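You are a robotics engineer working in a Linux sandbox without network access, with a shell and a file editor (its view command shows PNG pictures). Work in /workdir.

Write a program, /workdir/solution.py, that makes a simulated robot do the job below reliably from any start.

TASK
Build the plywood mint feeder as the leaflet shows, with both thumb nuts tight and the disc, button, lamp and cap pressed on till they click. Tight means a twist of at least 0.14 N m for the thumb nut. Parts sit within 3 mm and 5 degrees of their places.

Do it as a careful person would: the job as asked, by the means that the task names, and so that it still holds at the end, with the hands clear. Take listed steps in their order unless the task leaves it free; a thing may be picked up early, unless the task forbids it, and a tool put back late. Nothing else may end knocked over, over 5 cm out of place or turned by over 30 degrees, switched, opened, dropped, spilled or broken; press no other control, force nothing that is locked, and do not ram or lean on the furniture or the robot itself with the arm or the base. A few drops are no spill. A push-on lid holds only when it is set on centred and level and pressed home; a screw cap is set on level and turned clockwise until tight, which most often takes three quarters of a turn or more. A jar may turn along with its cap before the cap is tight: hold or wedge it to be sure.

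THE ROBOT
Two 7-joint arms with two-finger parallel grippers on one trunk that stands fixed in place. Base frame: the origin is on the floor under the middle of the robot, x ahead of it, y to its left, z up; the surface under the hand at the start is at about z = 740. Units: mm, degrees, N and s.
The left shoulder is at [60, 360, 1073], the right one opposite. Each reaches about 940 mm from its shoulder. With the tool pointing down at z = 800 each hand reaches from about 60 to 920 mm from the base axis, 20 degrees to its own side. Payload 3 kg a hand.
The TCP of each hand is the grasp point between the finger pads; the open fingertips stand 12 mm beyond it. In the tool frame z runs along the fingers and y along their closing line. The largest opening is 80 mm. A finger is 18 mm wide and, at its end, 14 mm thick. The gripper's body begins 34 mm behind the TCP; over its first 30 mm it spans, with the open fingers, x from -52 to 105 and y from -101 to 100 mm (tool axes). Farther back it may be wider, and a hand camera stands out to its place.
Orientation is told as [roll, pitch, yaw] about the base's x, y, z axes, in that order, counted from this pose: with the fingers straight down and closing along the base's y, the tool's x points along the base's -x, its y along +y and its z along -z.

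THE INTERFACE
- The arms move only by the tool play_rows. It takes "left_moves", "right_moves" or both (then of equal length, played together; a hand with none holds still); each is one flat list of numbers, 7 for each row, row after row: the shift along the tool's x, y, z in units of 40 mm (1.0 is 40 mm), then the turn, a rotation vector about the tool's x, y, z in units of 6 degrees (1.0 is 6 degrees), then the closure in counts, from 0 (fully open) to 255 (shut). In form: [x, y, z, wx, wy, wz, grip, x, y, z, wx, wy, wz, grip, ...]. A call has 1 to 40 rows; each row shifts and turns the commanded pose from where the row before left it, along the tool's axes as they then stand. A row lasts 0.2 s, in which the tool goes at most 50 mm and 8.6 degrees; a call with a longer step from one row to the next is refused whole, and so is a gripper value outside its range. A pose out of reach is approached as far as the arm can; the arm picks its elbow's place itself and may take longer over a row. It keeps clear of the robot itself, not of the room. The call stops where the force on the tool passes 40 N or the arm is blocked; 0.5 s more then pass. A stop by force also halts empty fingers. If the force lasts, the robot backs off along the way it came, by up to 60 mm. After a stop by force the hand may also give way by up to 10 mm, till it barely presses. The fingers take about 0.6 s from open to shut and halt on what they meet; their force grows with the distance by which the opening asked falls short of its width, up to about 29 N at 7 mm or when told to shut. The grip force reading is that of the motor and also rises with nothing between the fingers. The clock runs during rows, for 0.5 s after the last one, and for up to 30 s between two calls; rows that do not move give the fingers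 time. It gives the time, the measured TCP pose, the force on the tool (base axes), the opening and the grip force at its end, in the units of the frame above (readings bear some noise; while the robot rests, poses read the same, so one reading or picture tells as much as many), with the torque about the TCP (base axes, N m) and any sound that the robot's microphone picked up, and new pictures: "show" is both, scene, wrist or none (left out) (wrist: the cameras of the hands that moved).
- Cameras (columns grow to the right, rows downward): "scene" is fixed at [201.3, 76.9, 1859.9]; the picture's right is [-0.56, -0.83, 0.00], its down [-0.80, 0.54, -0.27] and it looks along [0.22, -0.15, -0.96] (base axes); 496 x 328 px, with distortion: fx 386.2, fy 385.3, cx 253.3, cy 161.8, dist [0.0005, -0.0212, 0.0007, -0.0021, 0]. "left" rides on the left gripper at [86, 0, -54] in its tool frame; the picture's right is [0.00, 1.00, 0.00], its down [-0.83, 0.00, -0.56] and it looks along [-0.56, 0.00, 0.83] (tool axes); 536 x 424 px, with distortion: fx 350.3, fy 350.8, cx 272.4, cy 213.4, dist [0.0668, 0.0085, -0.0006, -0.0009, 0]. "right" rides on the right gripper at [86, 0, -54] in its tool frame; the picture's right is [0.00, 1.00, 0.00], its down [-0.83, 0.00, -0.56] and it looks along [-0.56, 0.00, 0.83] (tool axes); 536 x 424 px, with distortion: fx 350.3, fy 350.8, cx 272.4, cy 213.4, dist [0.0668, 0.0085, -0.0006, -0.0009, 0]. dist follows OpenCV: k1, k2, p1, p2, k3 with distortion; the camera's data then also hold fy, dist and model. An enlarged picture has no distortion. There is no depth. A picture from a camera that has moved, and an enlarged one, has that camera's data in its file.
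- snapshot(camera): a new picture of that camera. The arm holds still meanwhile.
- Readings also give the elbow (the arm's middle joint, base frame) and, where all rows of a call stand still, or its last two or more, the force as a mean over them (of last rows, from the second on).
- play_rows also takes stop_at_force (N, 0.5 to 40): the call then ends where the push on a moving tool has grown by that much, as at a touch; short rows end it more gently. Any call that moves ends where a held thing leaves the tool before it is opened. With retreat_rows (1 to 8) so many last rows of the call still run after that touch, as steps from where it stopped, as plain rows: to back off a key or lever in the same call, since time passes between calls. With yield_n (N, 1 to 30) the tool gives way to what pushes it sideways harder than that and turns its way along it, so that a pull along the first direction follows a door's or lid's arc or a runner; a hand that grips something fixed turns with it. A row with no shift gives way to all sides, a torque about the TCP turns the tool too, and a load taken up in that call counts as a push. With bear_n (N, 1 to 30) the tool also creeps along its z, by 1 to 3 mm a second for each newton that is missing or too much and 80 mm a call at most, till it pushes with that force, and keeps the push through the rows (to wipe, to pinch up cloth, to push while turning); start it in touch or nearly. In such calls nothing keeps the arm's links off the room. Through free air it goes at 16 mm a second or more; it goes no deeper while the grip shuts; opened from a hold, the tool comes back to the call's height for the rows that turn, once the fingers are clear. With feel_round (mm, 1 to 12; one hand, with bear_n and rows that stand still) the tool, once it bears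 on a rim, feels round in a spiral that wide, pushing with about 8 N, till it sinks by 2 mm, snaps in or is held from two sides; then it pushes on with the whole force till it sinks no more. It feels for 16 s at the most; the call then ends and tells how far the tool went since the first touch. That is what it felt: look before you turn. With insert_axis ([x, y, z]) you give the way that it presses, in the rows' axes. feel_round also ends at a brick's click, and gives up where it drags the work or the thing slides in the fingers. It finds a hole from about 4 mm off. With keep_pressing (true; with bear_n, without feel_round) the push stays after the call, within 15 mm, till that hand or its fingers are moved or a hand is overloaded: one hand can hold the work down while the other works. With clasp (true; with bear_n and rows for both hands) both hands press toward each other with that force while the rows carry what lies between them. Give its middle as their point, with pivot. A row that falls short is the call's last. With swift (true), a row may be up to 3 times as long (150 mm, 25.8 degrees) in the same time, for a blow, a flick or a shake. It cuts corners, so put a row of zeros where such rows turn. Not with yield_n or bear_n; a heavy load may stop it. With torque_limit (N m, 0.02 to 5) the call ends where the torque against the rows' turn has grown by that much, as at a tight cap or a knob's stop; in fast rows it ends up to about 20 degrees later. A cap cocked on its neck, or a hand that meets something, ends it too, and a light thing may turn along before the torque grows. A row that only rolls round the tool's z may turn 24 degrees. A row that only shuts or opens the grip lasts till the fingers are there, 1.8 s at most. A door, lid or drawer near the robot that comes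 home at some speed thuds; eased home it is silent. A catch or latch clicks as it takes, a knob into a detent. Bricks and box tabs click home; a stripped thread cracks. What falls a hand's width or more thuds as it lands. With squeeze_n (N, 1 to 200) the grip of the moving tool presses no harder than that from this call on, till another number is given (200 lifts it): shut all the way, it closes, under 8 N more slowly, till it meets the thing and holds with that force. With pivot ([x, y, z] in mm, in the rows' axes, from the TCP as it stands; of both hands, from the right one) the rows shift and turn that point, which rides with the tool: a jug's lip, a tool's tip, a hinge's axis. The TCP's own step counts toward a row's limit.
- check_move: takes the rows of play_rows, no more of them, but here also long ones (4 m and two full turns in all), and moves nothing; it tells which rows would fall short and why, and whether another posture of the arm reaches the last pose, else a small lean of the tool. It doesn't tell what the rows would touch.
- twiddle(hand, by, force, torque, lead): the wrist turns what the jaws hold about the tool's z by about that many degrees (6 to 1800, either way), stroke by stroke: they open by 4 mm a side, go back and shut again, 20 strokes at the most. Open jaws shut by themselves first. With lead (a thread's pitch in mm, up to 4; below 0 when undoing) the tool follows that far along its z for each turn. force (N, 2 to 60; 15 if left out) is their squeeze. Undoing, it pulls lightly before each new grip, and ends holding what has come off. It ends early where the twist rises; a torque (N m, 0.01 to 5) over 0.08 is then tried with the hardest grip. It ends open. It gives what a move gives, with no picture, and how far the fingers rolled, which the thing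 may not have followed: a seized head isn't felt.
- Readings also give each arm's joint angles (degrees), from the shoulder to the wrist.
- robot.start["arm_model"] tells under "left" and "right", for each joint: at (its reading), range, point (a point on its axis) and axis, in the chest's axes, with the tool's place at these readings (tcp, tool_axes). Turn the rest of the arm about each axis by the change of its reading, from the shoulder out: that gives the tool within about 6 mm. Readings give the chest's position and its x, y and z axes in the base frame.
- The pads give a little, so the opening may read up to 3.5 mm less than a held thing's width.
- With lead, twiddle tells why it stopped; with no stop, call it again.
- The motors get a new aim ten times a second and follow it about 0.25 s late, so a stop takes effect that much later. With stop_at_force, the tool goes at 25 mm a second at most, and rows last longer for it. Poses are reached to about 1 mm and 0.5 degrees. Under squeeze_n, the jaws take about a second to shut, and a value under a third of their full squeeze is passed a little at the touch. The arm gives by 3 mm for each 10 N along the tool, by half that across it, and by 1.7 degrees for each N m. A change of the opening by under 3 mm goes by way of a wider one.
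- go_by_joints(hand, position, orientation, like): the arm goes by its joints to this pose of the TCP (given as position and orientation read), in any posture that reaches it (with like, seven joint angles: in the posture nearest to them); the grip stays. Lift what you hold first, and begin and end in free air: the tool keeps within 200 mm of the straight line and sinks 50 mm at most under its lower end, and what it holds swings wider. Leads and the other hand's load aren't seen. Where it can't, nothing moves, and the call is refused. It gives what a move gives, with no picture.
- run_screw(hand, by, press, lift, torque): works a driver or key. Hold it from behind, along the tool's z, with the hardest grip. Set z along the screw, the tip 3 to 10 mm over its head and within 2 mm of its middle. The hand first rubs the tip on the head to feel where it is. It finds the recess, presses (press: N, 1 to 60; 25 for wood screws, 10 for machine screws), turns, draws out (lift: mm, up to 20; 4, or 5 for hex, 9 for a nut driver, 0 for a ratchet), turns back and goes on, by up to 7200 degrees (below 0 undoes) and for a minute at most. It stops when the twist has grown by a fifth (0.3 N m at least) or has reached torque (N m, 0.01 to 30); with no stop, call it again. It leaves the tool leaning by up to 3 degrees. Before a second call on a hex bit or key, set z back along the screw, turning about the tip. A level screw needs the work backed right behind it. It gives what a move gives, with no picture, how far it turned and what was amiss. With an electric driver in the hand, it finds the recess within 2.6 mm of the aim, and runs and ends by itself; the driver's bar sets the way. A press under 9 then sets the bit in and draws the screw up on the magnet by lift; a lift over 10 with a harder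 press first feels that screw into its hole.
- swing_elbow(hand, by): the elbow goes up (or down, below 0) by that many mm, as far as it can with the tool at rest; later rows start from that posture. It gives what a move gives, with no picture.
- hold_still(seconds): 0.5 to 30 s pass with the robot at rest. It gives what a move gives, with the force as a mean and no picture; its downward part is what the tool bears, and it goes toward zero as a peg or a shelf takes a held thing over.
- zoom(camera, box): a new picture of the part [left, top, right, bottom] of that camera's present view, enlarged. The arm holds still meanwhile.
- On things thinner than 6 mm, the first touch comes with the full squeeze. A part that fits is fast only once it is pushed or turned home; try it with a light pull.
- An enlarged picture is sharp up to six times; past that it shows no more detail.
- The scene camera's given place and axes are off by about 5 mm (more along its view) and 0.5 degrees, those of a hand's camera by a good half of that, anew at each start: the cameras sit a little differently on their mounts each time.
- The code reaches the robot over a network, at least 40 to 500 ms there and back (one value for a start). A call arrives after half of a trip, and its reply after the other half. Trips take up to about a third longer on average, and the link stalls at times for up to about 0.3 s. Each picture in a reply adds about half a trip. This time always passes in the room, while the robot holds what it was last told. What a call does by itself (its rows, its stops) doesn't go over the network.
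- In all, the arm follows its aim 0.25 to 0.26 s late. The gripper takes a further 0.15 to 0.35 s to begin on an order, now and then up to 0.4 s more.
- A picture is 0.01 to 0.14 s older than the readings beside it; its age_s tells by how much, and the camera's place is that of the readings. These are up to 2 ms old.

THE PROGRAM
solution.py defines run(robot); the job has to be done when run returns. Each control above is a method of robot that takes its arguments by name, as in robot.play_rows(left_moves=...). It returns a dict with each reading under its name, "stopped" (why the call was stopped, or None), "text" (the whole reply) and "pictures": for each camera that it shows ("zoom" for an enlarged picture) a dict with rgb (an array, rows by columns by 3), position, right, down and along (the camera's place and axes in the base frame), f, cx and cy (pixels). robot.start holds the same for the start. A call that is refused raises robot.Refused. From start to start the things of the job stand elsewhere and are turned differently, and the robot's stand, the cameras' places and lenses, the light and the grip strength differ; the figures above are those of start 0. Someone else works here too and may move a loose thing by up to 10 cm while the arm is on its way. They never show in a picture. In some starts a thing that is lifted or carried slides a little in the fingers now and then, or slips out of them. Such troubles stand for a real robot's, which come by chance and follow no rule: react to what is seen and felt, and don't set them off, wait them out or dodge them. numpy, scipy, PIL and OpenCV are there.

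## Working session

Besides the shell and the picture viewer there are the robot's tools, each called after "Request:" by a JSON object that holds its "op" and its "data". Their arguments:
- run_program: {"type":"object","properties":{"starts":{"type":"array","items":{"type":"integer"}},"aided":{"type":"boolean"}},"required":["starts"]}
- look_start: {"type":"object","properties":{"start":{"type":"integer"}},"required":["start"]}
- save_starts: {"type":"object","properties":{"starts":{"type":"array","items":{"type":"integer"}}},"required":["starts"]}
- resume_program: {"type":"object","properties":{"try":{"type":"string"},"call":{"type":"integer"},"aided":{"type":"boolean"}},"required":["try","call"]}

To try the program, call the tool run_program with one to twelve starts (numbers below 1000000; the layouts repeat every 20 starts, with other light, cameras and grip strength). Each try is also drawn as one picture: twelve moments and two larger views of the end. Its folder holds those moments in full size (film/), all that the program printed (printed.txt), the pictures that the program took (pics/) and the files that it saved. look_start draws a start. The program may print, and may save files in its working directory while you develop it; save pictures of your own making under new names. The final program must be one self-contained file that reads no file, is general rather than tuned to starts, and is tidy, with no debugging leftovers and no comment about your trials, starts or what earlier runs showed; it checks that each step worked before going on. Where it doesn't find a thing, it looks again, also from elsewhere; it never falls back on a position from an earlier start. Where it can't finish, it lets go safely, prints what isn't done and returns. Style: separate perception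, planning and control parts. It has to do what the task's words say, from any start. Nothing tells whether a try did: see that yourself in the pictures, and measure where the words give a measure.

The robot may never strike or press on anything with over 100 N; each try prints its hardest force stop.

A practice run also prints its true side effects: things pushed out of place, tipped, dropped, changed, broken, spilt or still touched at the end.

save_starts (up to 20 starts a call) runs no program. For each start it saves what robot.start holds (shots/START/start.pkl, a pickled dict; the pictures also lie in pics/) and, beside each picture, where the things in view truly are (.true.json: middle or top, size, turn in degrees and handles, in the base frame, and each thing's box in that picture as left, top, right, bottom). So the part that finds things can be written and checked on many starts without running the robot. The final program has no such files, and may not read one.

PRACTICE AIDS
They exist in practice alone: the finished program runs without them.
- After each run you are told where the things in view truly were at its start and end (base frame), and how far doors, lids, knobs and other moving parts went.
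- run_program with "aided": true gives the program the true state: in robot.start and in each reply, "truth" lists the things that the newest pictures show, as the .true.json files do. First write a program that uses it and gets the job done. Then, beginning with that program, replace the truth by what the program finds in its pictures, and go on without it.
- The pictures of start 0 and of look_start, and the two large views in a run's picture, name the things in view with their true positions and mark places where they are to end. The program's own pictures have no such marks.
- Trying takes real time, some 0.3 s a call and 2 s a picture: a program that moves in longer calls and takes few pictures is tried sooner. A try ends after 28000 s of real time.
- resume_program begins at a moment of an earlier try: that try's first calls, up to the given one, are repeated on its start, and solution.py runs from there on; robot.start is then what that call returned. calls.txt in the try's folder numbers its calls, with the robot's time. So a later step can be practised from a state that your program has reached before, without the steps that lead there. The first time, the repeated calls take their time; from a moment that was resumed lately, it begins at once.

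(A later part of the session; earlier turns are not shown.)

```bash
cd /workdir; cat src/b_models.py; cat src/e_scene.py
```

```text
# ======================================================================================
# Models of the parts, of the fixtures and of the hand
# ======================================================================================

# Colours of level surfaces once a picture is balanced on the table, and the share that upright ones keep.
COLOURS = {
    "table": ((68, 86, 104), 0.5),
    "wood": ((153, 128, 88), 0.54),
    "cut": ((64, 50, 37), 0.65),
    "white": ((155, 150, 141), 0.6),
    "paper": ((148, 145, 136), 1.0),
    "clear": ((100, 108, 114), 0.82),
    "black": ((42, 43, 45), 0.5),
    "grey": ((72, 73, 75), 0.45),
    "rack": ((48, 47, 47), 0.58),
    "steel": ((143, 138, 128), 0.65),
    "brass": ((150, 122, 50), 0.5),
    "blue": ((47, 56, 97), 0.62),
    "circuit": ((38, 66, 45), 0.5),
    "red": ((133, 48, 41), 0.58),
    "green": ((48, 103, 56), 0.65),
    "orange": ((163, 93, 40), 0.55),
    "slate": ((36, 44, 52), 0.5),
    "label": ((48, 53, 58), 0.5),
    "print": ((82, 86, 88), 0.5),
    "shade": ((30, 34, 40), 0.8),
    "hand": ((25, 25, 25), 0.8),
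}
MATERIAL = {name: k for k, name in enumerate(COLOURS)}
ALONG_X = frame((0, 0, 0), [[0, 0, 1], [1, 0, 0], [0, 1, 0]])
ALONG_Y = frame((0, 0, 0), [[1, 0, 0], [0, 0, -1], [0, 1, 0]])
LEAN = 27
SLOTS = [(x, y) for x in (-1, 1) for y in (-1, 1)]
PINS = [(30 * x, 13.5 * y) for x, y in SLOTS]
STUDS = [(26, -57), (26, 57)]


def ring(outer, inner, low, high, material, x=0.0, y=0.0, exact=True):
    holes = [circle(inner, x, y)] if inner else []
    return Solid(circle(outer, x, y), low, high, material, holes=holes, exact=exact)


def block(length, width, low, high, material, x=0.0, y=0.0, exact=True):
    return Solid(box(length, width, x, y), low, high, material, exact=exact)


def plywood(outline, low, high, holes=(), at=np.eye(4)):
    return Solid(outline, low, high, "wood", "cut", holes, at)


def base_solids():
    slots = [box(6.4, 20.4, 50 * x, 36 * y) for x, y in SLOTS]
    return [plywood(box(210, 150, corner=6), 0, 7, slots),
            plywood(box(210, 150, corner=6), 7, 12, slots + [circle(53.1, -10, -36), box(27.6, 49.7, -78, 0)]),
            *[ring(6, 0, 12, 17, "brass", x, y + 34, False) for x, y in PINS],
            *[ring(2.6, 0, 17, 22, "brass", x, y + 34, False) for x, y in PINS]]


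def deck_solids():
    holes = [box(6.4, 16.4, 50 * x, 32 * y) for x, y in SLOTS]
    holes += [circle(15.4, -10, 0), circle(24.5, -10, -36), circle(16.6, 73, -22), circle(16.6, 73, 22)]
    return [plywood(box(180, 144, corner=6), 0, 6, holes),
            ring(26.8, 17.7, 6, 6.3, "red", 73, -22), ring(26.8, 17.7, 6, 6.3, "green", 73, 22),
            *[ring(4.7, 0, 6, 45.2, "steel", x, y) for x, y in STUDS]]


def wall_solids():
    half = [(26, 9), (26, 0), (46, 0), (46, 9), (67, 9), (67, 86), (65, 88), (59, 88), (57.3, 86), (57.3, 73),
            (50.8, 73), (50.8, 86), (49, 88), (17, 88), (15.3, 86), (15.3, 70)]
    return [plywood(mirrored(half), -3, 3, [circle(30, 0, 40.5)], ALONG_X),
            *[block(5, 15, 88, 94, "wood", 0, y, False) for y in (-32, 32)]]


def brace_solids():
    half = [(46.75, 0), (46.75, 15), (53.25, 15), (53.25, 0), (65, 0), (65, 30)]
    return [plywood(mirrored(half), -3, 3, at=ALONG_Y)]


def plate_solids():
    half = [(46.5, -21), (46.5, -15), (62, -15), (62, 15), (46.5, 15), (46.5, 21)]
    return [plywood(mirrored(half), 0, 6, [box(41, 21)])]


def board_solids():
    return [Solid(box(68, 46), 0, 1.6, "circuit", holes=[circle(3.2, x, y) for x, y in PINS]),
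            block(15.8, 11.8, 1.6, 12, "steel", -28, 0), block(33.9, 8.5, 1.6, 5.6, "black", 10.1, -7.2),
            *[block(45.8, 2.6, 1.6, 9.8, "black", 2.2, y) for y in (-21, 21)],
            block(9.5, 4, 1.6, 6, "steel", -7, 6.6, False),
            *[ring(5.5, 0, 1.6, 8.7, "steel", x, 7.5, False) for x in (8, 16.6)]]


def battery_solids():
    return [Solid(box(26, 17.4, 0, 8.7, 1.5), -22.5, 19.3, "slate", at=ALONG_Y),
            Solid(box(45, 17.4, 1.5, 8.7, 1.5), -11.5, 11.5, "slate", at=ALONG_X),
            block(25.3, 8.8, 17, 17.5, "white", 0, -16.3), block(24, 34, 17, 17.5, "label", 0, 5.1, False),
            block(19, 9.5, 17.5, 17.6, "print", 0, 9, False),
            *[Solid(circle(size, x, 8.7), 20.5, 24.1, "steel", at=ALONG_Y) for size, x in ((7.6, 6.4), (6, -6.4))]]


def knob_solids(colour):
    return [ring(13.5, 0, 0, 1.3, "black", exact=False), ring(15.6, 0, 1.3, 18, "black"),
            ring(19.6, 0, 18, 20.9, "steel")] + {
        "red": [ring(15.8, 0, 20.9, 31.2, colour)],
        "green": [ring(15.8, 0, 20.9, 27.5, colour), ring(10, 0, 27.5, 32, colour, exact=False)]}[colour]


def riser_solids(spacing, length, height):
    return [block(spacing - 8, 12, 0, 4, "grey"),
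            *[block(8, length, 0, height, "grey", sign * spacing / 2) for sign in (-1, 1)],
            *[ring(6, 0, 4, 4.5, "steel", sign * (spacing / 2 - 10), exact=False) for sign in (-1, 1)]]


SOLIDS = {
    "base": base_solids(),
    "deck": deck_solids(),
    "wall": wall_solids(),
    "brace": brace_solids(),
    "plate": plate_solids(),
    "board": board_solids(),
    "button": knob_solids("red"),
    "lamp": knob_solids("green"),
    "dish": [ring(51.8, 0, 0, 3.2, "white"), ring(51.8, 45.9, 3.2, 20.1, "white")],
    "battery": battery_solids(),
    "servo": [block(39.2, 19.6, 0, 37.3, "blue"), block(52.9, 18.8, 26.6, 29.2, "blue"),
              ring(12.2, 0, 37.3, 41.8, "blue", -10), ring(5.7, 0, 41.8, 52, "brass", -10)],
    "disc": [plywood(circle(103.9), 0, 5, [circle(23.7, 36)]), ring(21.9, 0, 5, 16.9, "white")],
    "spacer": [ring(12.9, 5.8, 0, 25, "black")],
    "bridge": [plywood(box(40, 138, corner=3), 0, 6, [circle(28.7)] + [circle(5.7, 0, y) for _, y in STUDS])],
    "nut": [ring(12, 5.7, 0, 4, "brass", exact=False), ring(19.6, 5.7, 4, 14, "brass")],
    "tube": [ring(27.9, 25, 0, 85, "clear"), ring(34.9, 27.9, 24.4, 29.2, "white")],
    "cap": [ring(33.9, 28.5, 0, 8, "orange"), ring(33.9, 0, 8, 11.9, "orange")],
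    "leaflet": [Solid(box(3, 420, 1.5), 0, 300, "paper", at=pose(z=1, pitch=LEAN)), block(190, 420, 0, 2, "paper", 95)],
    "wall rack": [Solid(box(84, 119, corner=3), 0, 12, "rack")],
    "brace rack": [Solid(box(145, 74, corner=4), 0, 12, "rack")],
    "board riser": riser_solids(36, 34, 10),
    "plate riser": riser_solids(70, 34, 16),
    "deck riser": riser_solids(70, 100, 22),
    "bump": [block(18, 14, 0, 1, "hand", exact=False)],
    "holder": [Solid(box(74, 124, corner=3), 0, 30, "grey",
                     holes=[box(21.5, 41.5, 0, 25), circle(17, -22, -35), circle(17, 22, -35)]),
               block(70, 120, 0, 3.4, "shade", exact=False), block(74, 90, 0, 5, "grey", 0, -107),
               *[ring(5, 0, 5, 13, "grey", 22 * x, -110 + 21 * y, False) for x, y in SLOTS]],
}

FURNITURE = ("leaflet", "holder", "base", "board riser")
ROUND = ("dish", "button", "lamp", "spacer", "nut", "tube", "cap")
FLAT_SIDED = ("battery", "board", "plate", "bridge")
TWO_FOLD = ("wall", "brace", "plate", "bridge", "board riser")
# Parts that stand only in a rack, and parts that are the same upside down, with their heights.
RACKED = ("wall", "brace")
REVERSIBLE = {"plate": 6, "bridge": 6, "spacer": 25}
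# The heights of the racks and risers on which the kit holds some of its parts.
STANDS = {"wall": 3, "brace": 3, "board": 10, "plate": 16, "bridge": 16, "deck": 22}
# The riser under each flat part, and how it is turned against the part.
RISERS = {"board": ("board riser", 0), "plate": ("plate riser", 0), "bridge": ("plate riser", 90),
          "deck": ("deck riser", 0)}
# The ways in which a part can rest other than upright, as pitch and roll.
TUMBLED = {
    "dish": [(0, 180)],
    "battery": [(90, 0), (-90, 0), (0, 180)],
    "wall": [(90, 0)],
    "brace": [(0, 90)],
    "servo": [(0, 90), (0, -90)],
    "button": [(0, 85), (0, 180)],
    "lamp": [(0, 85)],
    "disc": [(0, 163)],
    "spacer": [(0, 90)],
    "nut": [(0, 90), (0, 180)],
    "tube": [(0, 94), (0, 180)],
    "cap": [(0, 90), (0, 180)],
}


# What stands on the table, from the large to the small, which is the order in which it is looked for.
KIT = {"leaflet": 1, "base": 1, "deck": 1, "holder": 1, "wall": 2, "disc": 1, "bridge": 1, "plate": 1, "brace": 2,
       "board": 1, "dish": 1, "cap": 1, "servo": 1, "tube": 1, "battery": 1, "nut": 2, "button": 1, "lamp": 1,
       "spacer": 2}


class Step:
    """A step of the leaflet.

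    The part has its seat on the base and is located by its mate.  It goes in by the depth called entry,
    is pushed with the given forces if it has to be, and ends at rest, with a click or screwed down.
    """

    def __init__(self, kind, seat, mate, entry, end="rest", pushes=(8, 12)):
        self.kind, self.seat, self.mate = kind, pose(*seat), mate
        self.entry, self.end, self.pushes = entry, end, pushes
        self.turns = range(0, 360, 30 if kind in ROUND else 180 if kind in TWO_FOLD else 360)


STEPS = [
    Step("dish", (-10, -36, 7), "base", 5),
    Step("battery", (-78, 0, 7), "base", 5),
    Step("board", (0, 34, 17), "base", 5),
    *[Step("wall", (x, 0, 3.5), "base", 9) for x in (50, -50)],
    *[Step("brace", (0, y, 61.5), "base", 30) for y in (54, -54)],
    Step("plate", (0, 0, 73.5), "base", 18),
    Step("servo", (0, 0, 53), "plate", 27),
    Step("deck", (0, 0, 91.7), "base", 6),
    Step("button", (73, -22, 79.8), "deck", 18, "click", (6, 8)),
    Step("lamp", (73, 22, 79.8), "deck", 18, "click", (6, 8)),
    Step("disc", (-10, 0, 98.5), "servo", 8, "click", (8, 14, 20)),
    *[Step("spacer", (x, y, 97.7), "deck", 39) for x, y in STUDS],
    Step("bridge", (26, 0, 122.5), "deck", 14),
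    *[Step("nut", (x, y, 128.5), "deck", 9, "screw", (8,)) for x, y in STUDS],
    Step("tube", (26, 0, 104), "bridge", 25, pushes=(6, 8)),
    Step("cap", (26, 0, 181), "tube", 10, "click", (8, 14, 20)),
]
# How far above its seat a nut rests on the start of its thread.
THREAD = 4.8


def rests(kind):
    return [pose(pitch=pitch, roll=roll) for pitch, roll in [(0, 0), *TUMBLED.get(kind, ())]]


class Thing:
    """A part or a fixture, and where it is believed to be."""

    clouds = {}

    def __init__(self, kind, T, solids=None):
        self.kind, self.T = kind, T
        self.solids = solids or SOLIDS[kind]
        self.radius = max(norm(abs(solid.bounds).max(0)) + norm(solid.at[:3, 3]) for solid in self.solids)

    @property
    def shape(self):
        """Points on the surface, in the thing's own frame."""
        if self.kind not in self.clouds:
            self.clouds[self.kind] = np.vstack([apply(solid.at, solid.cloud(4.0)) for solid in self.solids])
        return self.clouds[self.kind]

    @property
    def cloud(self):
        return apply(self.T, self.shape)

    @property
    def middle(self):
        cloud = self.cloud
        return (cloud.min(0) + cloud.max(0)) / 2

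    @property
    def bulk(self):
        """About the area that the thing shows from any side."""
        return np.prod(np.ptp(self.shape, axis=0)) ** (2 / 3)

    @property
    def upright(self):
        return tilt_of(self.T) < 20


def hand_model(tool, width):
    """The fingers, for what they hide from the hand's camera."""
    solids = []
    for sign in (-1, 1):
        solids.append(block(19, 15, -7, 12.5, "hand", 0, sign * (width / 2 + 7), False))
        solids.append(block(23, 28, -40, -5, "hand", 0, sign * (width / 2 + 13.5), False))
    return Thing("hand", tool, solids)


# ======================================================================================
# Perception: what is known of the table
# ======================================================================================

SURE = 0.5
PLAUSIBLE = 0.28
LENIENT = 0.8


class Scene:
    """The fixtures, the loose parts and the feeder as far as it is built."""

    def __init__(self, table):
        self.table = table
        self.things = []
        self.seats = {}
        self.stood = set()

    def of(self, kind):
        return [thing for thing in self.things if thing.kind == kind]

    def without(self, *things):
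        return [thing for thing in self.things if thing not in things]

    def loose(self, kind=None):
        kinds = [kind] if kind else [step.kind for step in STEPS]
        return [thing for thing in self.without(*self.seats) if thing.kind in kinds]

    def fitted(self, kind):
        return next((part for part in self.seats if part.kind == kind), None)

    def missing(self):
        return [kind for kind, count in KIT.items() if len(self.of(kind)) < count]

    @property
    def due(self):
        """The next step of the leaflet."""
        return STEPS[len(self.seats) - 1]

    @property
    def reference(self):
        """The part of the feeder that shows best from above."""
        return self.fitted("deck") or self.fitted("base")

    def goal(self, step, turn=0):
        """Where the part of a step belongs; its mate locates it once that is fitted."""
        mate = self.fitted(step.mate) or self.reference
        return mate.T @ inv(self.seats[mate]) @ step.seat @ pose(yaw=turn)

    def level(self, part, T):
        """A fitted part's pose with the height and the level that its seat gives it."""
        return pose(*T[:2, 3], self.table.height + self.seats[part][2, 3], yaw_of(T))

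    def move_feeder(self, T):
        change = T @ inv(self.reference.T)
        for part in self.seats:
            part.T = change @ part.T

    def sight_feeder(self, view, least):
        """Corrects the feeder's pose, and that of each part that locates another, if it shows well enough."""
        seen = Thing(self.reference.kind, self.level(self.reference, self.reference.T))
        if fit(seen, [view], self.without(self.reference), (1.5, 1.5, 0.3, 0, 0, 1)) < least:
            return False
        self.move_feeder(seen.T)
        for kind in {step.mate for step in STEPS if not self.fitted(step.kind)} - {"base", "deck"}:
            mate = self.fitted(kind)
            seen = mate and Thing(kind, mate.T)
            if mate and fit(seen, [view], self.without(mate), (0.6, 0.6, 0, 0, 0, 0.4)) > SURE:
                mate.T = seen.T
        return True

    def seek_feeder(self, views):
        """Finds the feeder again after it has been moved."""
        if any(self.sight_feeder(view, 0.7) for view in views):
            return True
        old, world = self.reference.T, self.without(*self.seats)
        evidence = [Evidence(view, world, self.table) for view in views]
        height = self.level(self.reference, old)[2, 3]
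        found = find(self.reference.kind, evidence, world, self.table, old[:2, 3], 160, height)
        if not found.gain > 0:
            return False
        self.move_feeder(found.thing.T @ pose(yaw=180 * (abs(yaw_of(inv(old) @ found.thing.T)) > 90)))
        if any(self.sight_feeder(view, SURE) for view in views):
            return True
        self.move_feeder(old)
        return False

    def sight(self, part, view, reach):
        """Corrects a loose part's pose if it shows where it was, or within some reach of there."""
        world = self.without(part)
        evidence = [Evidence(view, world, self.table)]
        best = Finding(Thing(part.kind, part.T)).refine(evidence, world, self.table)
        if best.edges < SURE:
            other = find(part.kind, evidence, world, self.table, part.middle, reach)
            best = other if other.merit > 1.3 * best.merit else best
        if best.edges < SURE and best.match < PLAUSIBLE:
            return False
        part.T = best.thing.T
        return True

    def over_seat(self, part):
        """Poses at which a part that is due might have come to rest if it fell over its seat."""
        step = self.due
        shifts = itertools.product((0, 12, 12j, -12, -12j), np.linspace(2, step.entry + 3, 2 + step.entry // 15))
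        return [shifted(self.goal(step), (aside.real, aside.imag, z)) for aside, z in shifts if part.kind == step.kind]

    def locate(self, part, views, near, leniency):
        """Looks for a part that may lie in any way, in views from several sides; tells whether it is found."""
        world = self.without(part)
        evidence = [Evidence(view, world, self.table, leniency) for view in views]
        guesses = [T for T in self.over_seat(part) if norm(T[:2, 3] - near[:2]) < 60]
        found = find_fallen(part.kind, evidence, world, self.table, near, 60, guesses)
        sure = found.match > (SURE if leniency else PLAUSIBLE)
        part.T = found.thing.T if sure else part.T
        return sure

    def glimpse(self, part, views, near):
        """About where a part shows plainly in these views, in a list that is empty if it does not."""
        world = self.without(part)
        found = find(part.kind, [Evidence(view, world, self.table) for view in views], world, self.table, near, 300)
        return [found.thing.middle] if found.match > PLAUSIBLE / 2 else []

    def oddities(self, part, views, near):
        """A few places at which these views show something unexplained that might be a part."""
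        world, places = self.without(part), []
        evidence = [Evidence(view, world, self.table, LENIENT) for view in views]
        for thing in rough_poses(part.kind, evidence, world, self.table, near, 400):
            if all(norm((thing.middle - place)[:2]) > 50 for place in places):
                places.append(thing.middle)
        return places[:3]

    def sight_held(self, part, view, doubtful):
        """Corrects the pose of a part in the hand, which may have slid, and tells how well it shows."""
        best, expected = 0.0, part.T
        for slid, spread in ((0, (1.2, 0.4, 0.15, 0.5, 0.6, 1)), (2, (1.2, 0.4, 4, 0.5, 3, 1)),
                             (10, (1.2, 0.4, 3, 0.5, 3, 1)), (0, (4, 0.5, 5, 1.5, 8, 3))):
            if best < (0.9 if doubtful or slid == 10 and part.T[2, 3] < expected[2, 3] - 4 else 0.78):
                seen = Thing(part.kind, shifted(expected, -slid * UP))
                quality = fit(seen, [view], self.without(part), spread, view.tool)
                if quality > best + (0.03 if slid == 10 and part.T[2, 3] < expected[2, 3] - 4 else 0.1):
                    best, part.T = quality, seen.T
        return best

    def sight_fitted(self, part, view):
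        """Whether a part that has just been fitted shows within the tolerance of its place."""
        seen = Thing(part.kind, part.T)
        quality = fit(seen, [view], self.without(part), (1, 1, 1, 1, 1, 1))
        off = untwist(inv(part.T) @ seen.T)
        part.T = self.level(part, seen.T if quality > SURE else part.T)
        return quality > 0.4 and norm(off[:3]) < 3 and norm(off[3:]) < 4

    def mark_bumps(self, tool, width):
        """Notes that something unknown lies under one of the fingertips."""
        self.things += [Thing("bump", tool @ pose(0, sign * (width / 2 + 7), 12)) for sign in (-1, 1)]

    def forget_bumps(self):
        self.things = self.without(*self.of("bump"))

    def sketch(self, views):
        """Finds the largest things roughly, as far as cameras allow that are not yet calibrated."""
        evidence = [Evidence(view, [], self.table) for view in views]
        for kind in ("leaflet", "base", "deck"):
            found = find(kind, evidence, self.things, self.table)
            if found.gain > 0:
                self.add(found.thing, evidence)

    def take_stock(self, views, closer):
        """Checks the loose parts against new views and looks for all that is missing.

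        For a doubtful finding it asks closer(point) for one more view.
        """
        before = self.loose()
        self.things = self.without(*before)
        evidence = [Evidence(view, self.things, self.table) for view in views]
        for part in sorted(before, key=lambda part: -part.bulk):
            if Finding(part).refine(evidence, self.things, self.table).match > PLAUSIBLE:
                self.add(part, evidence)
        for kind, count in KIT.items():
            for _ in range(count - len(self.of(kind))):
                found = find(kind, evidence, self.things, self.table)
                looked = []
                while kind not in FURNITURE and 0 < found.match < SURE and len(looked) < 3:
                    if any(norm(found.thing.middle - point) < 30 for point in looked):
                        break
                    looked.append(found.thing.middle)
                    evidence += [Evidence(view, self.things, self.table) for view in closer(looked[-1])]
                    found = find(kind, evidence, self.things, self.table)
                if found.match > PLAUSIBLE:
                    self.add(found.thing, evidence)

    def add(self, thing, evidence):
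        """Takes in a thing together with the stand that goes with it."""
        self.things.append(thing)
        if thing.kind == "base":
            self.seats[thing] = np.eye(4)
        for e in evidence:
            e.add(thing)
        if thing.kind in STANDS and thing.kind not in self.stood:
            for stand in self.stands(thing, evidence):
                self.add(stand, evidence)

    def stands(self, part, evidence):
        """The rack or riser that goes with a part, in a list that is empty if that is not known yet."""
        name, turn = RISERS.get(part.kind, (part.kind + " rack", 0))
        height = self.table.height
        raised = [other for other in self.of(part.kind) if abs(other.T[2, 3] - height - STANDS[part.kind]) < 2]
        if name in FURNITURE:
            self.stood.add(part.kind)
            found = find(name, evidence, self.things, self.table, part.middle, 30 if raised else np.inf)
            if found.match > PLAUSIBLE:
                return [found.thing]
        if len(raised) < KIT[part.kind]:
            return []
        self.stood.add(part.kind)
        stand = Thing(name, pose(*np.mean([other.T[:2, 3] for other in raised], 0), height, yaw_of(part.T) + turn))
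        if part.kind not in RISERS:
            Finding(stand).refine(evidence, self.things, self.table)
            for other in raised:
                Finding(other).refine(evidence, [stand, *self.without(other)], self.table)
        return [stand]
```

```bash
cd /workdir; cat src/f_planning.py
```

```text
# ======================================================================================
# Planning: reach, clearance and ways through the air
# ======================================================================================

SIGN = {"left": 1, "right": -1}
HOVER = 60.0
TABLE_GAP = 1.0
AMPLE = 2.5
# How far apart the hands keep before and after one takes a part from the other.
APART = 90.0
# The sine of the steepest slope that the fingers' closing line may have when they pick a part up.
ASKEW = 0.4


def shoulder(side):
    return np.array([60.0, 360.0 * SIGN[side], 1073.0])


def heading(T, side):
    """The hand's turn about the vertical, counted so that it stays within the wrist's range, and its lean."""
    _, _, z, w = Rotation.from_matrix((T @ DOWN)[:3, :3]).as_quat()
    yaw = np.degrees(2 * np.arctan2(z, w))
    x, y, _ = T[:3, 3] - 207 * T[:3, 2] - shoulder(side)
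    middle = np.degrees(np.arctan2(y, x)) - 45 * SIGN[side]
    return np.r_[middle + wrap(yaw - middle), untwist(pose(yaw=-yaw) @ T @ DOWN)[3:5]]


def line(start, goal, side, step=45.0, bent=False):
    """Poses, one for each row, on the way between two poses: straight, or bent round the shoulder."""
    a, b = (np.r_[T[:3, 3], heading(T, side)] for T in (start, goal))
    centre = complex(*shoulder(side)[:2])
    first, last = (complex(*v[:2]) - centre for v in (a, b))
    length = np.hypot(abs(np.log(last / first)) * max(abs(first), abs(last)), b[2] - a[2]) if bent else norm((b - a)[:3])
    n = max(length / step, (abs(b[3] - a[3]) + norm((b - a)[4:])) / 8)
    shares = np.r_[0.4, np.ones(max(0, int(np.ceil(n - 0.8)))), 0.4] if n > 0.4 else np.ones(1)
    shares = np.cumsum(shares) / shares.sum()
    between = a + np.outer(shares, b - a)
    if bent:
        curve = centre + first * (last / first) ** shares
        between[:, :2] = np.c_[curve.real, curve.imag]
    return [pose(*v[:4]) @ twist([0, 0, 0, v[4], v[5], 0]) @ DOWN for v in between]


def posture(T, side):
    """Wrist and forearm of an arm with its elbow up, and its strain: 0 at ease, over 1 out of reach."""
    flange = T[:3, 3] - 207 * T[:3, 2] - shoulder(side)
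    back = unit(-flange * [1, 1, 0])
    for _ in range(3):
        back = unit(back - (back @ T[:3, 2]) * T[:3, 2])
        wrist = flange + 88 * back
        span = np.clip(norm(wrist), 100, 718)
        out = unit(wrist)
        along = (span ** 2 + 326.6 ** 2 - 392.7 ** 2) / (2 * span)
        elbow = along * out + np.sqrt(max(326.6 ** 2 - along ** 2, 0)) * unit(UP - out[2] * out)
        straight = unit(wrist - elbow)
        ahead = unit(out * [1, 1, 0])
        forearm = 0.978 * straight - 0.21 * unit(ahead - (ahead @ straight) * straight)
        back = -forearm
    back = unit(wrist - flange)
    bend = np.degrees(np.arccos(np.clip(forearm @ T[:3, 2], -1, 1))) * np.sign(0.05 - back @ ahead)
    roll = SIGN[side] * np.degrees(np.arctan2(back @ T[:3, 1], back @ T[:3, 0]))
    strain = max(0, (260 - norm(wrist)) / 42, (norm(wrist) - 660) / 45, (10 - bend) / 35, (bend - 140) / 25,
                 (abs(wrap(roll + 45)) - 125) / 27)
    return wrist + shoulder(side), forearm, strain


def hand_boxes(width, gap=0):
    """Boxes (x, y and the front z in the tool's frame) that enclose the hand, each going back for ever.

    With a gap, they enclose the fingers on their whole way from that opening to the width.
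    """
    inner, outer = width / 2, max(width, gap) / 2
    fingers = [(-9, 9, inner, outer + 14, 12), (-10, 10, inner, outer + 20, -4), (-11, 11, inner, outer + 26, -14)]
    body = [(-21, 21, -101, 101, -34), (-52, 0, -18, 18, -43), (70, 106, -14, 14, -46), (0, 106, -14, 14, -70),
            (-46, 46, -46, 46, -90), (-88, 88, -88, 88, -115)]
    return np.array(fingers + [(a, b, -d, -c, z) for a, b, c, d, z in fingers] + body, np.float32)


def clearance(tool, boxes, points, far, rising=False):
    """The least distance, as far as it matters, between the points and the boxes on a tool that may rise from there."""
    to_tool = np.float32(inv(tool))
    x, y, z = to_tool[:3, :3] @ np.float32(points).T + to_tool[:3, 3:]
    slopes = np.float32(rising * tool[2, :2] / tool[2, 2] if rising else (0, 0))

    def beside(value, slope, low, high, front):
        passing = value + slope * np.maximum(front - z, 0)
        share = 1 / np.hypot(1, slope)
        if slope > 0:
            return np.maximum((low - passing) * share, value - high)
        return np.maximum(low - value, (passing - high) * share)

    half = np.where(z < far - 43, np.float32(106), np.float32(21))
    near = (z < 12 + far) & (beside(x, slopes[0], -half, half, 12) < far) & (beside(y, slopes[1], -101, 101, 12) < far)
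    x, y, z = x[near], y[near], z[near]
    x0, x1, y0, y1, front = boxes.T[..., None]
    outside = beside(x, slopes[0], x0, x1, front), beside(y, slopes[1], y0, y1, front), z - front
    return float(np.sqrt(sum(np.maximum(d, 0) ** 2 for d in outside).min(initial=far ** 2)))


def lowest(tool, boxes):
    x, y, z = tool[2, :3]
    return tool[2, 3] + ((boxes[:, :2] * x).min(1) + (boxes[:, 2:4] * y).min(1) + boxes[:, 4] * z).min()


def hand_cloud():
    boxes = [*hand_boxes(80), *hand_boxes(0)[:3], (-70, 70, -70, 70, -170), (-70, 70, -70, 70, -230)]
    return np.array([(x, y, z) for x0, x1, y0, y1, z in boxes
                     for x in np.linspace(x0, x1, int((x1 - x0) / 25) + 2)
                     for y in np.linspace(y0, y1, int((y1 - y0) / 25) + 2)])


HAND_CLOUD = hand_cloud()


@functools.lru_cache(None)
def hand_surface(width, gap):
    """Points close together on the faces of the hand's boxes."""
    faces = []
    for x0, x1, y0, y1, front in hand_boxes(width, gap):
        back, step = (front - 22, 3.0) if front > -20 else (front - 70, 8.0)
        faces.append(Solid(box(x1 - x0, y1 - y0, (x0 + x1) / 2, (y0 + y1) / 2), back, front, "hand").cloud(step))
    return np.vstack(faces)


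class Roof:
    """The heights above which a hand travels.

    An empty hand keeps clear of unknown things of the kit's size as well.  Once all the loose things are known,
    a load is carried lower, with a wide berth round each of them.
    """

    CELL = 10.0
    SIZE = (200, 260)

    def __init__(self, things, table, loose=None):
        self.known = self.relief(things, table, 2)
        self.high = np.maximum(self.known, table + 90) + 20
        self.low = self.high if loose is None else np.maximum(self.known, self.relief(loose, table + 15, 6)) + 20

    def cells(self, points):
        return tuple(np.clip(np.int32((points[:, :2] + [500, 1300]) / self.CELL), 0, np.array(self.SIZE) - 1).T)

    def relief(self, things, floor, berth):
        """For each cell, the top of the highest of these things within a berth of so many cells."""
        tops = np.full(self.SIZE, floor, np.float32)
        for thing in things:
            np.maximum.at(tops, self.cells(thing.cloud), thing.cloud[:, 2])
        return cv2.dilate(tops, np.ones((2 * berth + 1, 2 * berth + 1)))

    def lift(self, tool, load=()):
        """By how much a hand with these points of a load would have to rise to be clear."""
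        points = apply(tool, np.vstack([HAND_CLOUD, *load]))
        return ((self.low if load else self.high)[self.cells(points)] - points[:, 2]).max()

    def skims(self, tool, load=()):
        """Whether a hand with these points of a load is close to a known thing."""
        points = apply(tool, np.vstack([HAND_CLOUD, *load]))
        return (self.known[self.cells(points)] + 5 > points[:, 2]).any()

    def flight(self, start, goal, side, load=()):
        """Poses, one for each row, on a way up, round the shoulder above everything, and down."""
        if norm((goal - start)[:2, 3]) < 10 and norm(untwist(inv(start) @ goal)[3:]) < 6:
            return line(start, goal, side)
        across = [start, *line(start, goal, side, 35 if load else 45, bent=True)]
        straight = np.array([T[2, 3] for T in across])
        needed = straight + [self.lift(T, load) for T in across]
        heights = np.maximum(straight, needed.max())
        if load:
            needed[[0, -1]] = np.maximum(needed, straight)[[0, -1]]
            rows = np.arange(len(across))
            slopes = needed - 30 * np.maximum(abs(rows - rows[:, None]) - 1, 0)
            heights = np.maximum(slopes.max(1), straight.min())
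        across = [shifted(T, rise * UP) for T, rise in zip(across, heights - straight)]
        return line(start, across[0], side) + across[1:] + line(across[-1], goal, side)


def parking(side, table):
    return pose(340, 640 * SIGN[side], table + 310) @ DOWN


def camera_stand(x, y, z, pitch):
    """The tool's pose that puts its camera at a place."""
    tool = pose(pitch=pitch) @ DOWN
    return shifted(tool, np.array([x, y, z]) - apply(tool, MOUNT))


def sweep_poses(table, close):
    """Pairs of poses from which the two hands see the whole table between them."""
    rows = [(600, 410, 20), (370, 410, 34)] if not close else [(560, 300, 10), (470, 300, 30), (340, 300, 34)]
    across = np.linspace(90, 470, 4 if close else 3)
    return [{"left": camera_stand(x, y, table + z, pitch), "right": camera_stand(x, y - 560, table + z, pitch)}
            for k, (x, z, pitch) in enumerate(rows) for y in across[::(-1) ** k]]


def viewpoints(point, distance, side, mount, roof, lean=20):
    """Poses, in the order of the wrist's turn, from which a hand looks at a point."""
    found = []
    for yaw in range(0, 360, 20):
        tool = pose(yaw=yaw, pitch=lean) @ DOWN
        camera = tool @ mount
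        tool = shifted(tool, point - apply(camera, (0, 0, distance)))
        tool = shifted(tool, -camera[:3, 2] * max(0, roof.lift(tool)))
        if posture(tool, side)[2] < 0.5 and roof.lift(tool) < 10:
            found.append(tool)
    return sorted(found, key=lambda tool: heading(tool, side)[0])


class Surroundings:
    """What the hand must not touch: the table and some things on it."""

    def __init__(self, things, table):
        self.table = table
        self.points = np.vstack([np.zeros((0, 3))] + [thing.cloud for thing in things])
        self.points = np.float32(self.points[self.points[:, 2] > table + 1])

    def near(self, point):
        """Only what a hand that works at this point could meet."""
        part = Surroundings([], self.table)
        radius = norm(self.points[:, :2] - point[:2], axis=1)
        height = self.points[:, 2] - self.table
        part.points = self.points[radius < np.minimum(160 + 1.5 * height, 330)]
        return part

    def room(self, tool, width, gap):
        """The clearance of a hand that comes straight down to a pose and shuts there; 0 if too near the table."""
        boxes = hand_boxes(width, gap)
        if min(lowest(tool, boxes[:6]) - TABLE_GAP, lowest(tool, boxes[6:]) - 4) < self.table:
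            return 0.0
        return clearance(tool, boxes, self.points, 8.0, rising=True)

    def reach_cost(self, tool, side):
        """The price of an arm's way down to a pose; endless if it cannot, or if its forearm would touch."""
        wrist, forearm, strain = posture(tool, side)
        if strain <= 1:
            strain = max(strain, *(posture(shifted(tool, height * UP), side)[2] for height in (HOVER, 2 * HOVER)))
        to = self.points[self.points[:, 2] > wrist[2] - 70] - wrist
        apart = norm(to - np.clip(to @ forearm, -300, 0)[:, None] * forearm, axis=1)
        if strain > 1 or (apart < 70).any():
            return np.inf
        return 2 * strain + max(0, -SIGN[side] * tool[1, 3] - 100) / 100


# ======================================================================================
# Planning: grips and transfers
# ======================================================================================

class Grip:
    """A way to hold a part: the tool's pose in the part's frame, and the width between the pads.

    For some openings of the fingers, gaps tells how much room they have beside the part.
    """

    def __init__(self, shape, T, width, depth, cost):
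        self.T, self.width, self.depth, self.cost = T, width, depth, cost
        self.gaps = {}
        if clearance(T, hand_boxes(width + 1), shape, 1.0) > 0.2:
            beside = shape[apply(inv(T), shape)[:, 2] < 12]
            self.gaps = {gap: clearance(T, hand_boxes(gap)[[0, 3]], beside, 8.0)
                         for gap in np.minimum(width + np.array([5, 8, 12]), 80)}


ANY_WAY = range(0, 180, 15)
# For each part: the middle of the grip, the headings of the closing line, the width and a price.
HOLDS = {
    "dish": [((0, 0, 13), ANY_WAY, 51.8, 0)],
    "battery": [*[((0, 1.5 + y, 13), [0], 26, abs(y) / 12) for y in (-12, 0, 12)], ((0, 0, 12), [90], 48, 3)],
    "board": [((0, 0, 6.5), [90], 44.6, 0), ((-1, 0, 1.5), [0], 70, 2), ((-28, 0, 10.5), [0], 15.8, 5),
              ((-28, 0, 7), [90], 11.8, 4)],
    "wall": [((0, 0, 63), [0], 6, 0), ((0, -32, 78), [0], 6, 1), ((0, 32, 78), [0], 6, 1)],
    "brace": [((x, 0, 22), [90], 6, abs(x) / 30) for x in (-25, 0, 25)],
    "plate": [*[((x, 0, 4.8), [90], 42.2, abs(x) / 30) for x in (-25, 0, 25)],
              *[((x, 0, 4.8), [0], 41.5, 2) for x in (-41.25, 41.25)]],
    "servo": [((0, 0, 34.5), [90], 19.6, 0), ((0, 0, 28), [0], 53, 3)],
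    "deck": [((x, y, 30), [np.degrees(np.arctan2(y, x)) + turn], 4.7, abs(turn) / 20)
             for x, y in STUDS for turn in (-20, 0, 20)],
    "button": [((0, 0, 28), ANY_WAY, 15.8, 0), ((0, 0, 19.5), [0], 19.6, 3)],
    "lamp": [((0, 0, 26), ANY_WAY, 15.8, 0), ((0, 0, 19.5), [0], 19.6, 3)],
    "disc": [((0, 0, 13), ANY_WAY, 21.9, 0)],
    "spacer": [((0, 0, 18), ANY_WAY, 12.9, 0)],
    "bridge": [*[((0, y, 4.8), [0], 40.1, abs(y) / 30) for y in (-25, 0, 25)],
               *[((0, y, 4.8), [90], 58, 1.5) for y in (-40, 40)]],
    "nut": [((0, 0, 9), ANY_WAY, 19.6, 0)],
    "tube": [((0, 0, 68), ANY_WAY, 27.9, 0)],
    "cap": [((0, 0, 7), ANY_WAY, 33.9, 0)],
}
# The same for a fallen part that one hand picks up for the other.  Without a heading, the closing line is its z.
PINCHES = {
    "dish": [((0, 0, 6), ANY_WAY, 51.8, 0)],
    "battery": [*[((0, y, 6), [0], 26, 0) for y in (-12, 0, 15)], ((0, 0, 6), [90], 48, 2), ((0, 0, 8.7), [None], 17.5, 2)],
    "board": [*[((x, 0, 2.5), [90], 46, abs(x) / 30) for x in (-15, 0, 15)], ((-1, 0, 1.5), [0], 70, 2)],
    "wall": [((0, 0, 39.5), [None], 61, 0), *[((0, y, 81), [90], 51.7, 1) for y in (-41.15, 41.15)],
             *[((0, y, 0), [90], 20, 3) for y in (-36, 36)], *[((0, y, 25), [0], 6, 0) for y in (-45, 45)]],
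    "brace": [*[((x, 0, 15), [None], 30, abs(x) / 40) for x in (-35, -20, 20, 35)],
              *[((x, 0, 10), [90], 6, 0) for x in (-35, 35)]],
    "plate": [((x, 0, 3), headings, width, 0) for x in (-35, 35) for headings, width in (([90], 42.2), ([None], 6))],
    "servo": [((0, 0, 8), [90], 19.6, 0), ((0, 0, 8), [0], 39.2, 1)],
    "button": [((0, 0, 4), ANY_WAY, 15.6, 0)],
    "lamp": [((0, 0, 4), ANY_WAY, 15.6, 0)],
    "bridge": [((0, y, 3), headings, width, 0) for y in (-40, 40) for headings, width in (([0], 40.1), ([None], 6))],
    "nut": [((0, 0, 1.4), ANY_WAY, 12, 0)],
    "tube": [((0, 0, z), ANY_WAY, 27.9, 0) for z in (9, 42)],
    "cap": [((0, 0, 4), ANY_WAY, 33.9, 0)],
}
# Sets of ways to come at a part: the lean of the fingers, and how far aside from their middle they hold it.
STRAIGHT = ((0, 0),)
SLANTED = tuple(itertools.product((-30, -15, 15, 30), [0]))
GLANCING = tuple(itertools.product((-40, -30, -20, -10, 0, 10, 20, 30, 40), (-5.5, 5.5)))
STEEP = tuple(itertools.product((-65, -60, -55, -50, -45, 45, 50, 55, 60, 65), (-4, 0, 4)))


def usable(grips):
    return sorted((grip for grip in grips if grip.gaps), key=lambda grip: grip.cost)


@functools.lru_cache(None)
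def grips(kind, manners):
    """The grips of these manners on a part that leave the fingers clear of it.

    On flat sides, slanted fingers may also hold with their lower corners alone.
    """
    shape = Thing(kind, np.eye(4)).shape
    found = []
    for middle, headings, width, price in HOLDS[kind]:
        turns = [turn + side for turn in (headings[:1] if manners == STEEP else headings) for side in (90, 270)]
        for turn, (tilt, aside) in itertools.product(turns, manners):
            corner = [8.5 + 7 * np.tan(np.radians(abs(tilt)))] if manners == SLANTED and kind in FLAT_SIDED else []
            for depth in (3, 6, 8.5, *corner):
                T = pose(*middle, turn, tilt) @ DOWN @ pose(aside, 0, -depth)
                cost = price + min(abs(tilt), 30) / 8 + (depth - 3 + abs(aside)) / 10 + (depth > 8.5)
                found.append(Grip(shape, T, width, depth, cost))
    return usable(found)


def pinches(part):
    """The grips from above on a fallen part, whichever way it lies."""
    found, down = [], -part.T[2, :3]
    for middle, headings, width, price in PINCHES.get(part.kind, ()):
        for heading, sign in itertools.product(headings, (1, -1)):
            closing = sign * (UP if heading is None else pose(yaw=heading)[:3, 0])
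            along = unit(down - (down @ closing) * closing)
            for lean, depth in itertools.product((0, -20, 20), (6, 8.5, 10.2)) if abs(down @ closing) < ASKEW else ():
                T = frame(middle, np.c_[np.cross(closing, along), closing, along]) @ pose(pitch=lean) @ pose(z=-depth)
                found.append(Grip(part.shape, T, width, depth, price + abs(lean) / 10 + depth / 10))
    return usable(found)


class Transfer:
    """A plan: one hand takes a part by a grip, with its fingers so wide open, and brings it to a goal.

    It takes the part from where it lies, or out of the other hand at the end of a transfer that comes before.
    """

    def __init__(self, part, side, grip, gap, room, cost, goal=None, before=None):
        self.part, self.side, self.grip, self.gap = part, side, grip, gap
        self.room, self.cost, self.goal, self.before = room, cost, goal, before
        self.taken = (before.goal if before else part.T) @ grip.T

    def to(self, goal, cost=0.0):
        return Transfer(self.part, self.side, self.grip, self.gap, self.room, self.cost + cost, goal)

    def resembles(self, other):
        """At how many of its two ends this plan holds the hand much as another does."""
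        ends = (self.taken, other.taken), (self.goal @ self.grip.T, other.goal @ other.grip.T)
        own = sum(norm(untwist(inv(a) @ b)) < 25 for a, b in ends) * (self.side == other.side)
        return own + (self.before.resembles(other) if self.before else 0)


def room_cost(room):
    return 4 / room if room >= 1 else np.inf


def takings(part, choice, around):
    """The ways to take a part where it is by a choice of grips, as transfers without a goal."""
    near = around.near(part.middle)
    for grip in choice:
        tool = part.T @ grip.T
        if abs(tool[2, 1]) > ASKEW or tool[2, 2] > -0.4 or near.room(tool, grip.width, min(grip.gaps)) < 1:
            continue
        rooms = {gap: near.room(tool, grip.width, gap) for gap in grip.gaps}
        cost, gap = min((room_cost(room) + room_cost(grip.gaps[gap]) / 2, gap) for gap, room in rooms.items())
        for side in SIGN:
            total = grip.cost + cost + 10 * abs(tool[2, 1]) + near.reach_cost(tool, side)
            if total < np.inf:
                yield Transfer(part, side, grip, gap, rooms[gap], total)


def transfers(ways, goals, around):
    """The ways of taking a part that also bring it to one of the goals, the best first."""
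    near = around.near(goals[0][:3, 3])
    found, known = [], {}
    for way, goal in itertools.product(ways, goals):
        tool, width = goal @ way.grip.T, way.grip.width
        key = way.side, width, *np.round(tool[:3].ravel(), 1)
        if key not in known:
            known[key] = near.reach_cost(tool, way.side)
            known[key] += known[key] < np.inf and room_cost(near.room(tool, width, width + 6))
        if known[key] < np.inf:
            found.append(way.to(goal, known[key] + tilt_of(goal) / 4))
    return sorted(found, key=lambda transfer: transfer.cost)


def meetings(first, second, roof, table):
    """The best few poses of a part in the air at which two hands can both hold it, each with its price."""
    tools = {way.side: way.grip.T for way in (first, second)}
    across = unit(tools["right"][:3, 2] - tools["left"][:3, 2])
    ahead = unit(np.cross(across, [0.3, 0.5, 0.8]))
    between = inv(frame(first.grip.T[:3, 3], np.c_[ahead, across, np.cross(ahead, across)]))
    found = []
    for x, yaw, roll, pitch in itertools.product((420, 520), (-25, 0, 25), (-20, 0, 20), range(0, 360, 20)):
        T = pose(x, 0, table + 280, yaw, 0, roll) @ pose(pitch=pitch) @ between
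        if all((T @ tool)[2, 2] < 0.1 for tool in tools.values()):
            strains = [posture(T @ tool @ pose(z=-back), side)[2] for side, tool in tools.items() for back in (0, APART)]
            if max(strains) < 1 and all(roof.lift(T @ tool) < 0 for tool in tools.values()):
                found.append((2 * max(strains) + (abs(yaw) + abs(roll)) / 50 + sum((T @ tool)[2, 2] + 1 for tool in tools.values()), T))
    return sorted(found, key=lambda meeting: meeting[0])[:2]


def relays(part, goals, things, table):
    """The transfers in which one hand picks up a fallen part and the other takes it over to one of the goals."""
    around = Surroundings(things, table)
    firsts = sorted(takings(part, pinches(part), around), key=lambda way: way.cost)[:40]
    offered = [Transfer(part, side, grip, gap, AMPLE, grip.cost + room_cost(grip.gaps[gap]) / 2)
               for grip in grips(part.kind, STRAIGHT) + grips(part.kind, SLANTED) for gap in [sorted(grip.gaps)[len(grip.gaps) // 2]]
               for side in SIGN if any(way.side != side for way in firsts)]
    seconds = {}
    for way in transfers(offered, goals, around):
        seconds.setdefault((way.side, way.grip), way)
    found, roof = [], Roof(things, table)
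    for first in firsts:
        cloud = apply(first.grip.T, hand_surface(first.grip.width, first.grip.width + 8))
        pairs = []
        for second in [way for way in seconds.values() if way.side != first.side][:60]:
            room = clearance(second.grip.T, hand_boxes(second.grip.width, second.gap), cloud, 12.0)
            pairs += [(first.cost + second.cost + 20 / room, second)] if room > 2 else []
        for cost, second in sorted(pairs, key=lambda pair: pair[0])[:2] if len(found) < 80 else ():
            found += [Transfer(part, second.side, second.grip, second.gap, first.room, cost + price, second.goal, first.to(T))
                      for price, T in meetings(first, second, roof, table)]
    return sorted(found, key=lambda way: way.cost)


def rehearsal(tool, way, roof, handing_over=False):
    """A few poses along the whole of a transfer, for the arm to check."""
    path = []
    for goal, in_the_air in (way.taken, way.before), (way.goal @ way.grip.T, handing_over):
        clear = goal @ pose(z=-APART) if in_the_air else shifted(goal, HOVER * UP)
        flight = roof.flight(tool, clear, way.side)
        path += [flight[k] for k in np.unique(np.linspace(0, len(flight) - 1, 14).astype(int))] + [goal, clear]
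        tool = clear
    return path


def seatings(scene, part, step, things):
    """The transfers that bring a part to its seat among these things."""
    others = [thing for thing in things if thing is not part]
    around = Surroundings(others, scene.table.height)
    goals = [scene.goal(step, turn) for turn in step.turns]
    found = []
    for manners in (STRAIGHT, SLANTED)[:1 if step.end == "screw" else 2] if tilt_of(part.T) < 50 else ():
        if not found or found[0].cost > 5:
            found += transfers(takings(part, grips(part.kind, manners), around), goals, around)
            found.sort(key=lambda way: way.cost)
    if not found and not part.upright and part.kind in RACKED:
        return relays(part, goals, others, scene.table.height)
    return found


def feeder_before(scene, step):
    """The fixtures and the feeder as they will stand when a step is due."""
    built = [Thing(earlier.kind, scene.goal(earlier)) for earlier in STEPS[:STEPS.index(step)]]
    return [*scene.without(*scene.loose(), *scene.seats), scene.fitted("base"), *built]


def any_takings(part, around):
    room = 0.0
    for manners in (STRAIGHT, SLANTED, GLANCING) * int(tilt_of(part.T) < 50) + (STEEP,) * (not part.upright):
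        for way in takings(part, grips(part.kind, manners), around) if room < AMPLE else ():
            room = max(room, way.room)
            yield way


def room_later(scene, part, step):
    """How much room the hand will have to take a part when its step is due, as far as it matters."""
    room = 0.0
    for way in any_takings(part, Surroundings(feeder_before(scene, step), scene.table.height)):
        room = max(room, way.room)
        if room >= AMPLE:
            break
    return room


def free_spots(scene, part, sides):
    """Places on the bare table in reach of one of these hands, well away from everything, the nearest to a part first."""
    table = scene.table
    cells, space = table.cells[::6, ::6].reshape(-1, 3), table.space[::6, ::6].ravel()
    size = norm(np.ptp(part.shape, axis=0)[:2]) / 2
    cells = cells[(space > size + 15) & table.holds(cells, size + 30)]
    apart = cKDTree(np.vstack([thing.cloud[:, :2] for thing in scene.without(part)])).query(cells[:, :2])[0] - size
    cost = norm(cells - part.middle, axis=1) - 4 * np.minimum(apart, 80)
    usable = (apart > 25) & (norm((cells - scene.reference.T[:3, 3])[:, :2], axis=1) > 220)
    usable &= np.any([abs(norm((cells - shoulder(side))[:, :2], axis=1) - 500) < 160 for side in sides], axis=0)
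    spots = []
    for cell in cells[usable][cost[usable].argsort()]:
        if all(norm(cell - spot) > 70 for spot in spots):
            spots.append(cell)
    return spots[:10]


def relocations(scene, part, step, things):
    """The transfers that stand a part upright on a free spot, from where it can be fitted when its step is due."""
    others = [thing for thing in things if thing is not part]
    around = Surroundings(others, scene.table.height)
    then = others if part.kind == scene.due.kind else feeder_before(scene, step)
    ways = sorted(any_takings(part, around), key=lambda way: way.cost)[:30]
    leans = [(0, 0)] if part.upright else itertools.product(range(-14, 15, 7), (0, 3))
    rests_on = [pose(z=drop - apply(pose(roll=lean), part.shape)[:, 2].min(), roll=lean) for lean, drop in leans]
    direct = free_spots(scene, part, SIGN) if ways else []
    relayed = [] if part.upright else [spot for side in SIGN for spot in free_spots(scene, part, [side])[:2]]
    for k, spot in enumerate(direct + relayed if part.kind not in RACKED else ()):
        goals = [pose(*spot, yaw) for yaw in range(0, 360, 30)]
        if k < len(direct):
            found = transfers(ways, [goal @ rest for goal in goals for rest in rests_on], around)
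        else:
            found = relays(part, goals, others, scene.table.height)
        for way in found:
            way.cost += (way.goal[2, 3] - spot[2]) / 3
        for yaw in list({round(yaw_of(way.goal)): 0 for way in found})[:1 if part.kind in ROUND else 6]:
            if seatings(scene, Thing(part.kind, pose(*spot, yaw)), step, then):
                return [way for way in found if part.kind in ROUND or round(yaw_of(way.goal)) == yaw]
    return []


def blockers(scene, part, step):
    """The fewest loose parts that have to go for a part to be brought to its seat, or stood up."""
    def free(*gone):
        plan = seatings if part.upright or part.kind in RACKED else relocations
        return plan(scene, part, step, scene.without(*gone))

    def distance(other):
        return min(norm(other.cloud - point, axis=1).min() for point in (part.middle, scene.goal(step)[:3, 3]))

    near = sorted((other for other in scene.loose() if other is not part and other.kind not in RACKED
                   and distance(other) < 160), key=distance)
    if not near or not free(*near):
        return []
    for other in near[::-1]:
        if free(*(each for each in near if each is not other)):
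            near.remove(other)
    return near
```

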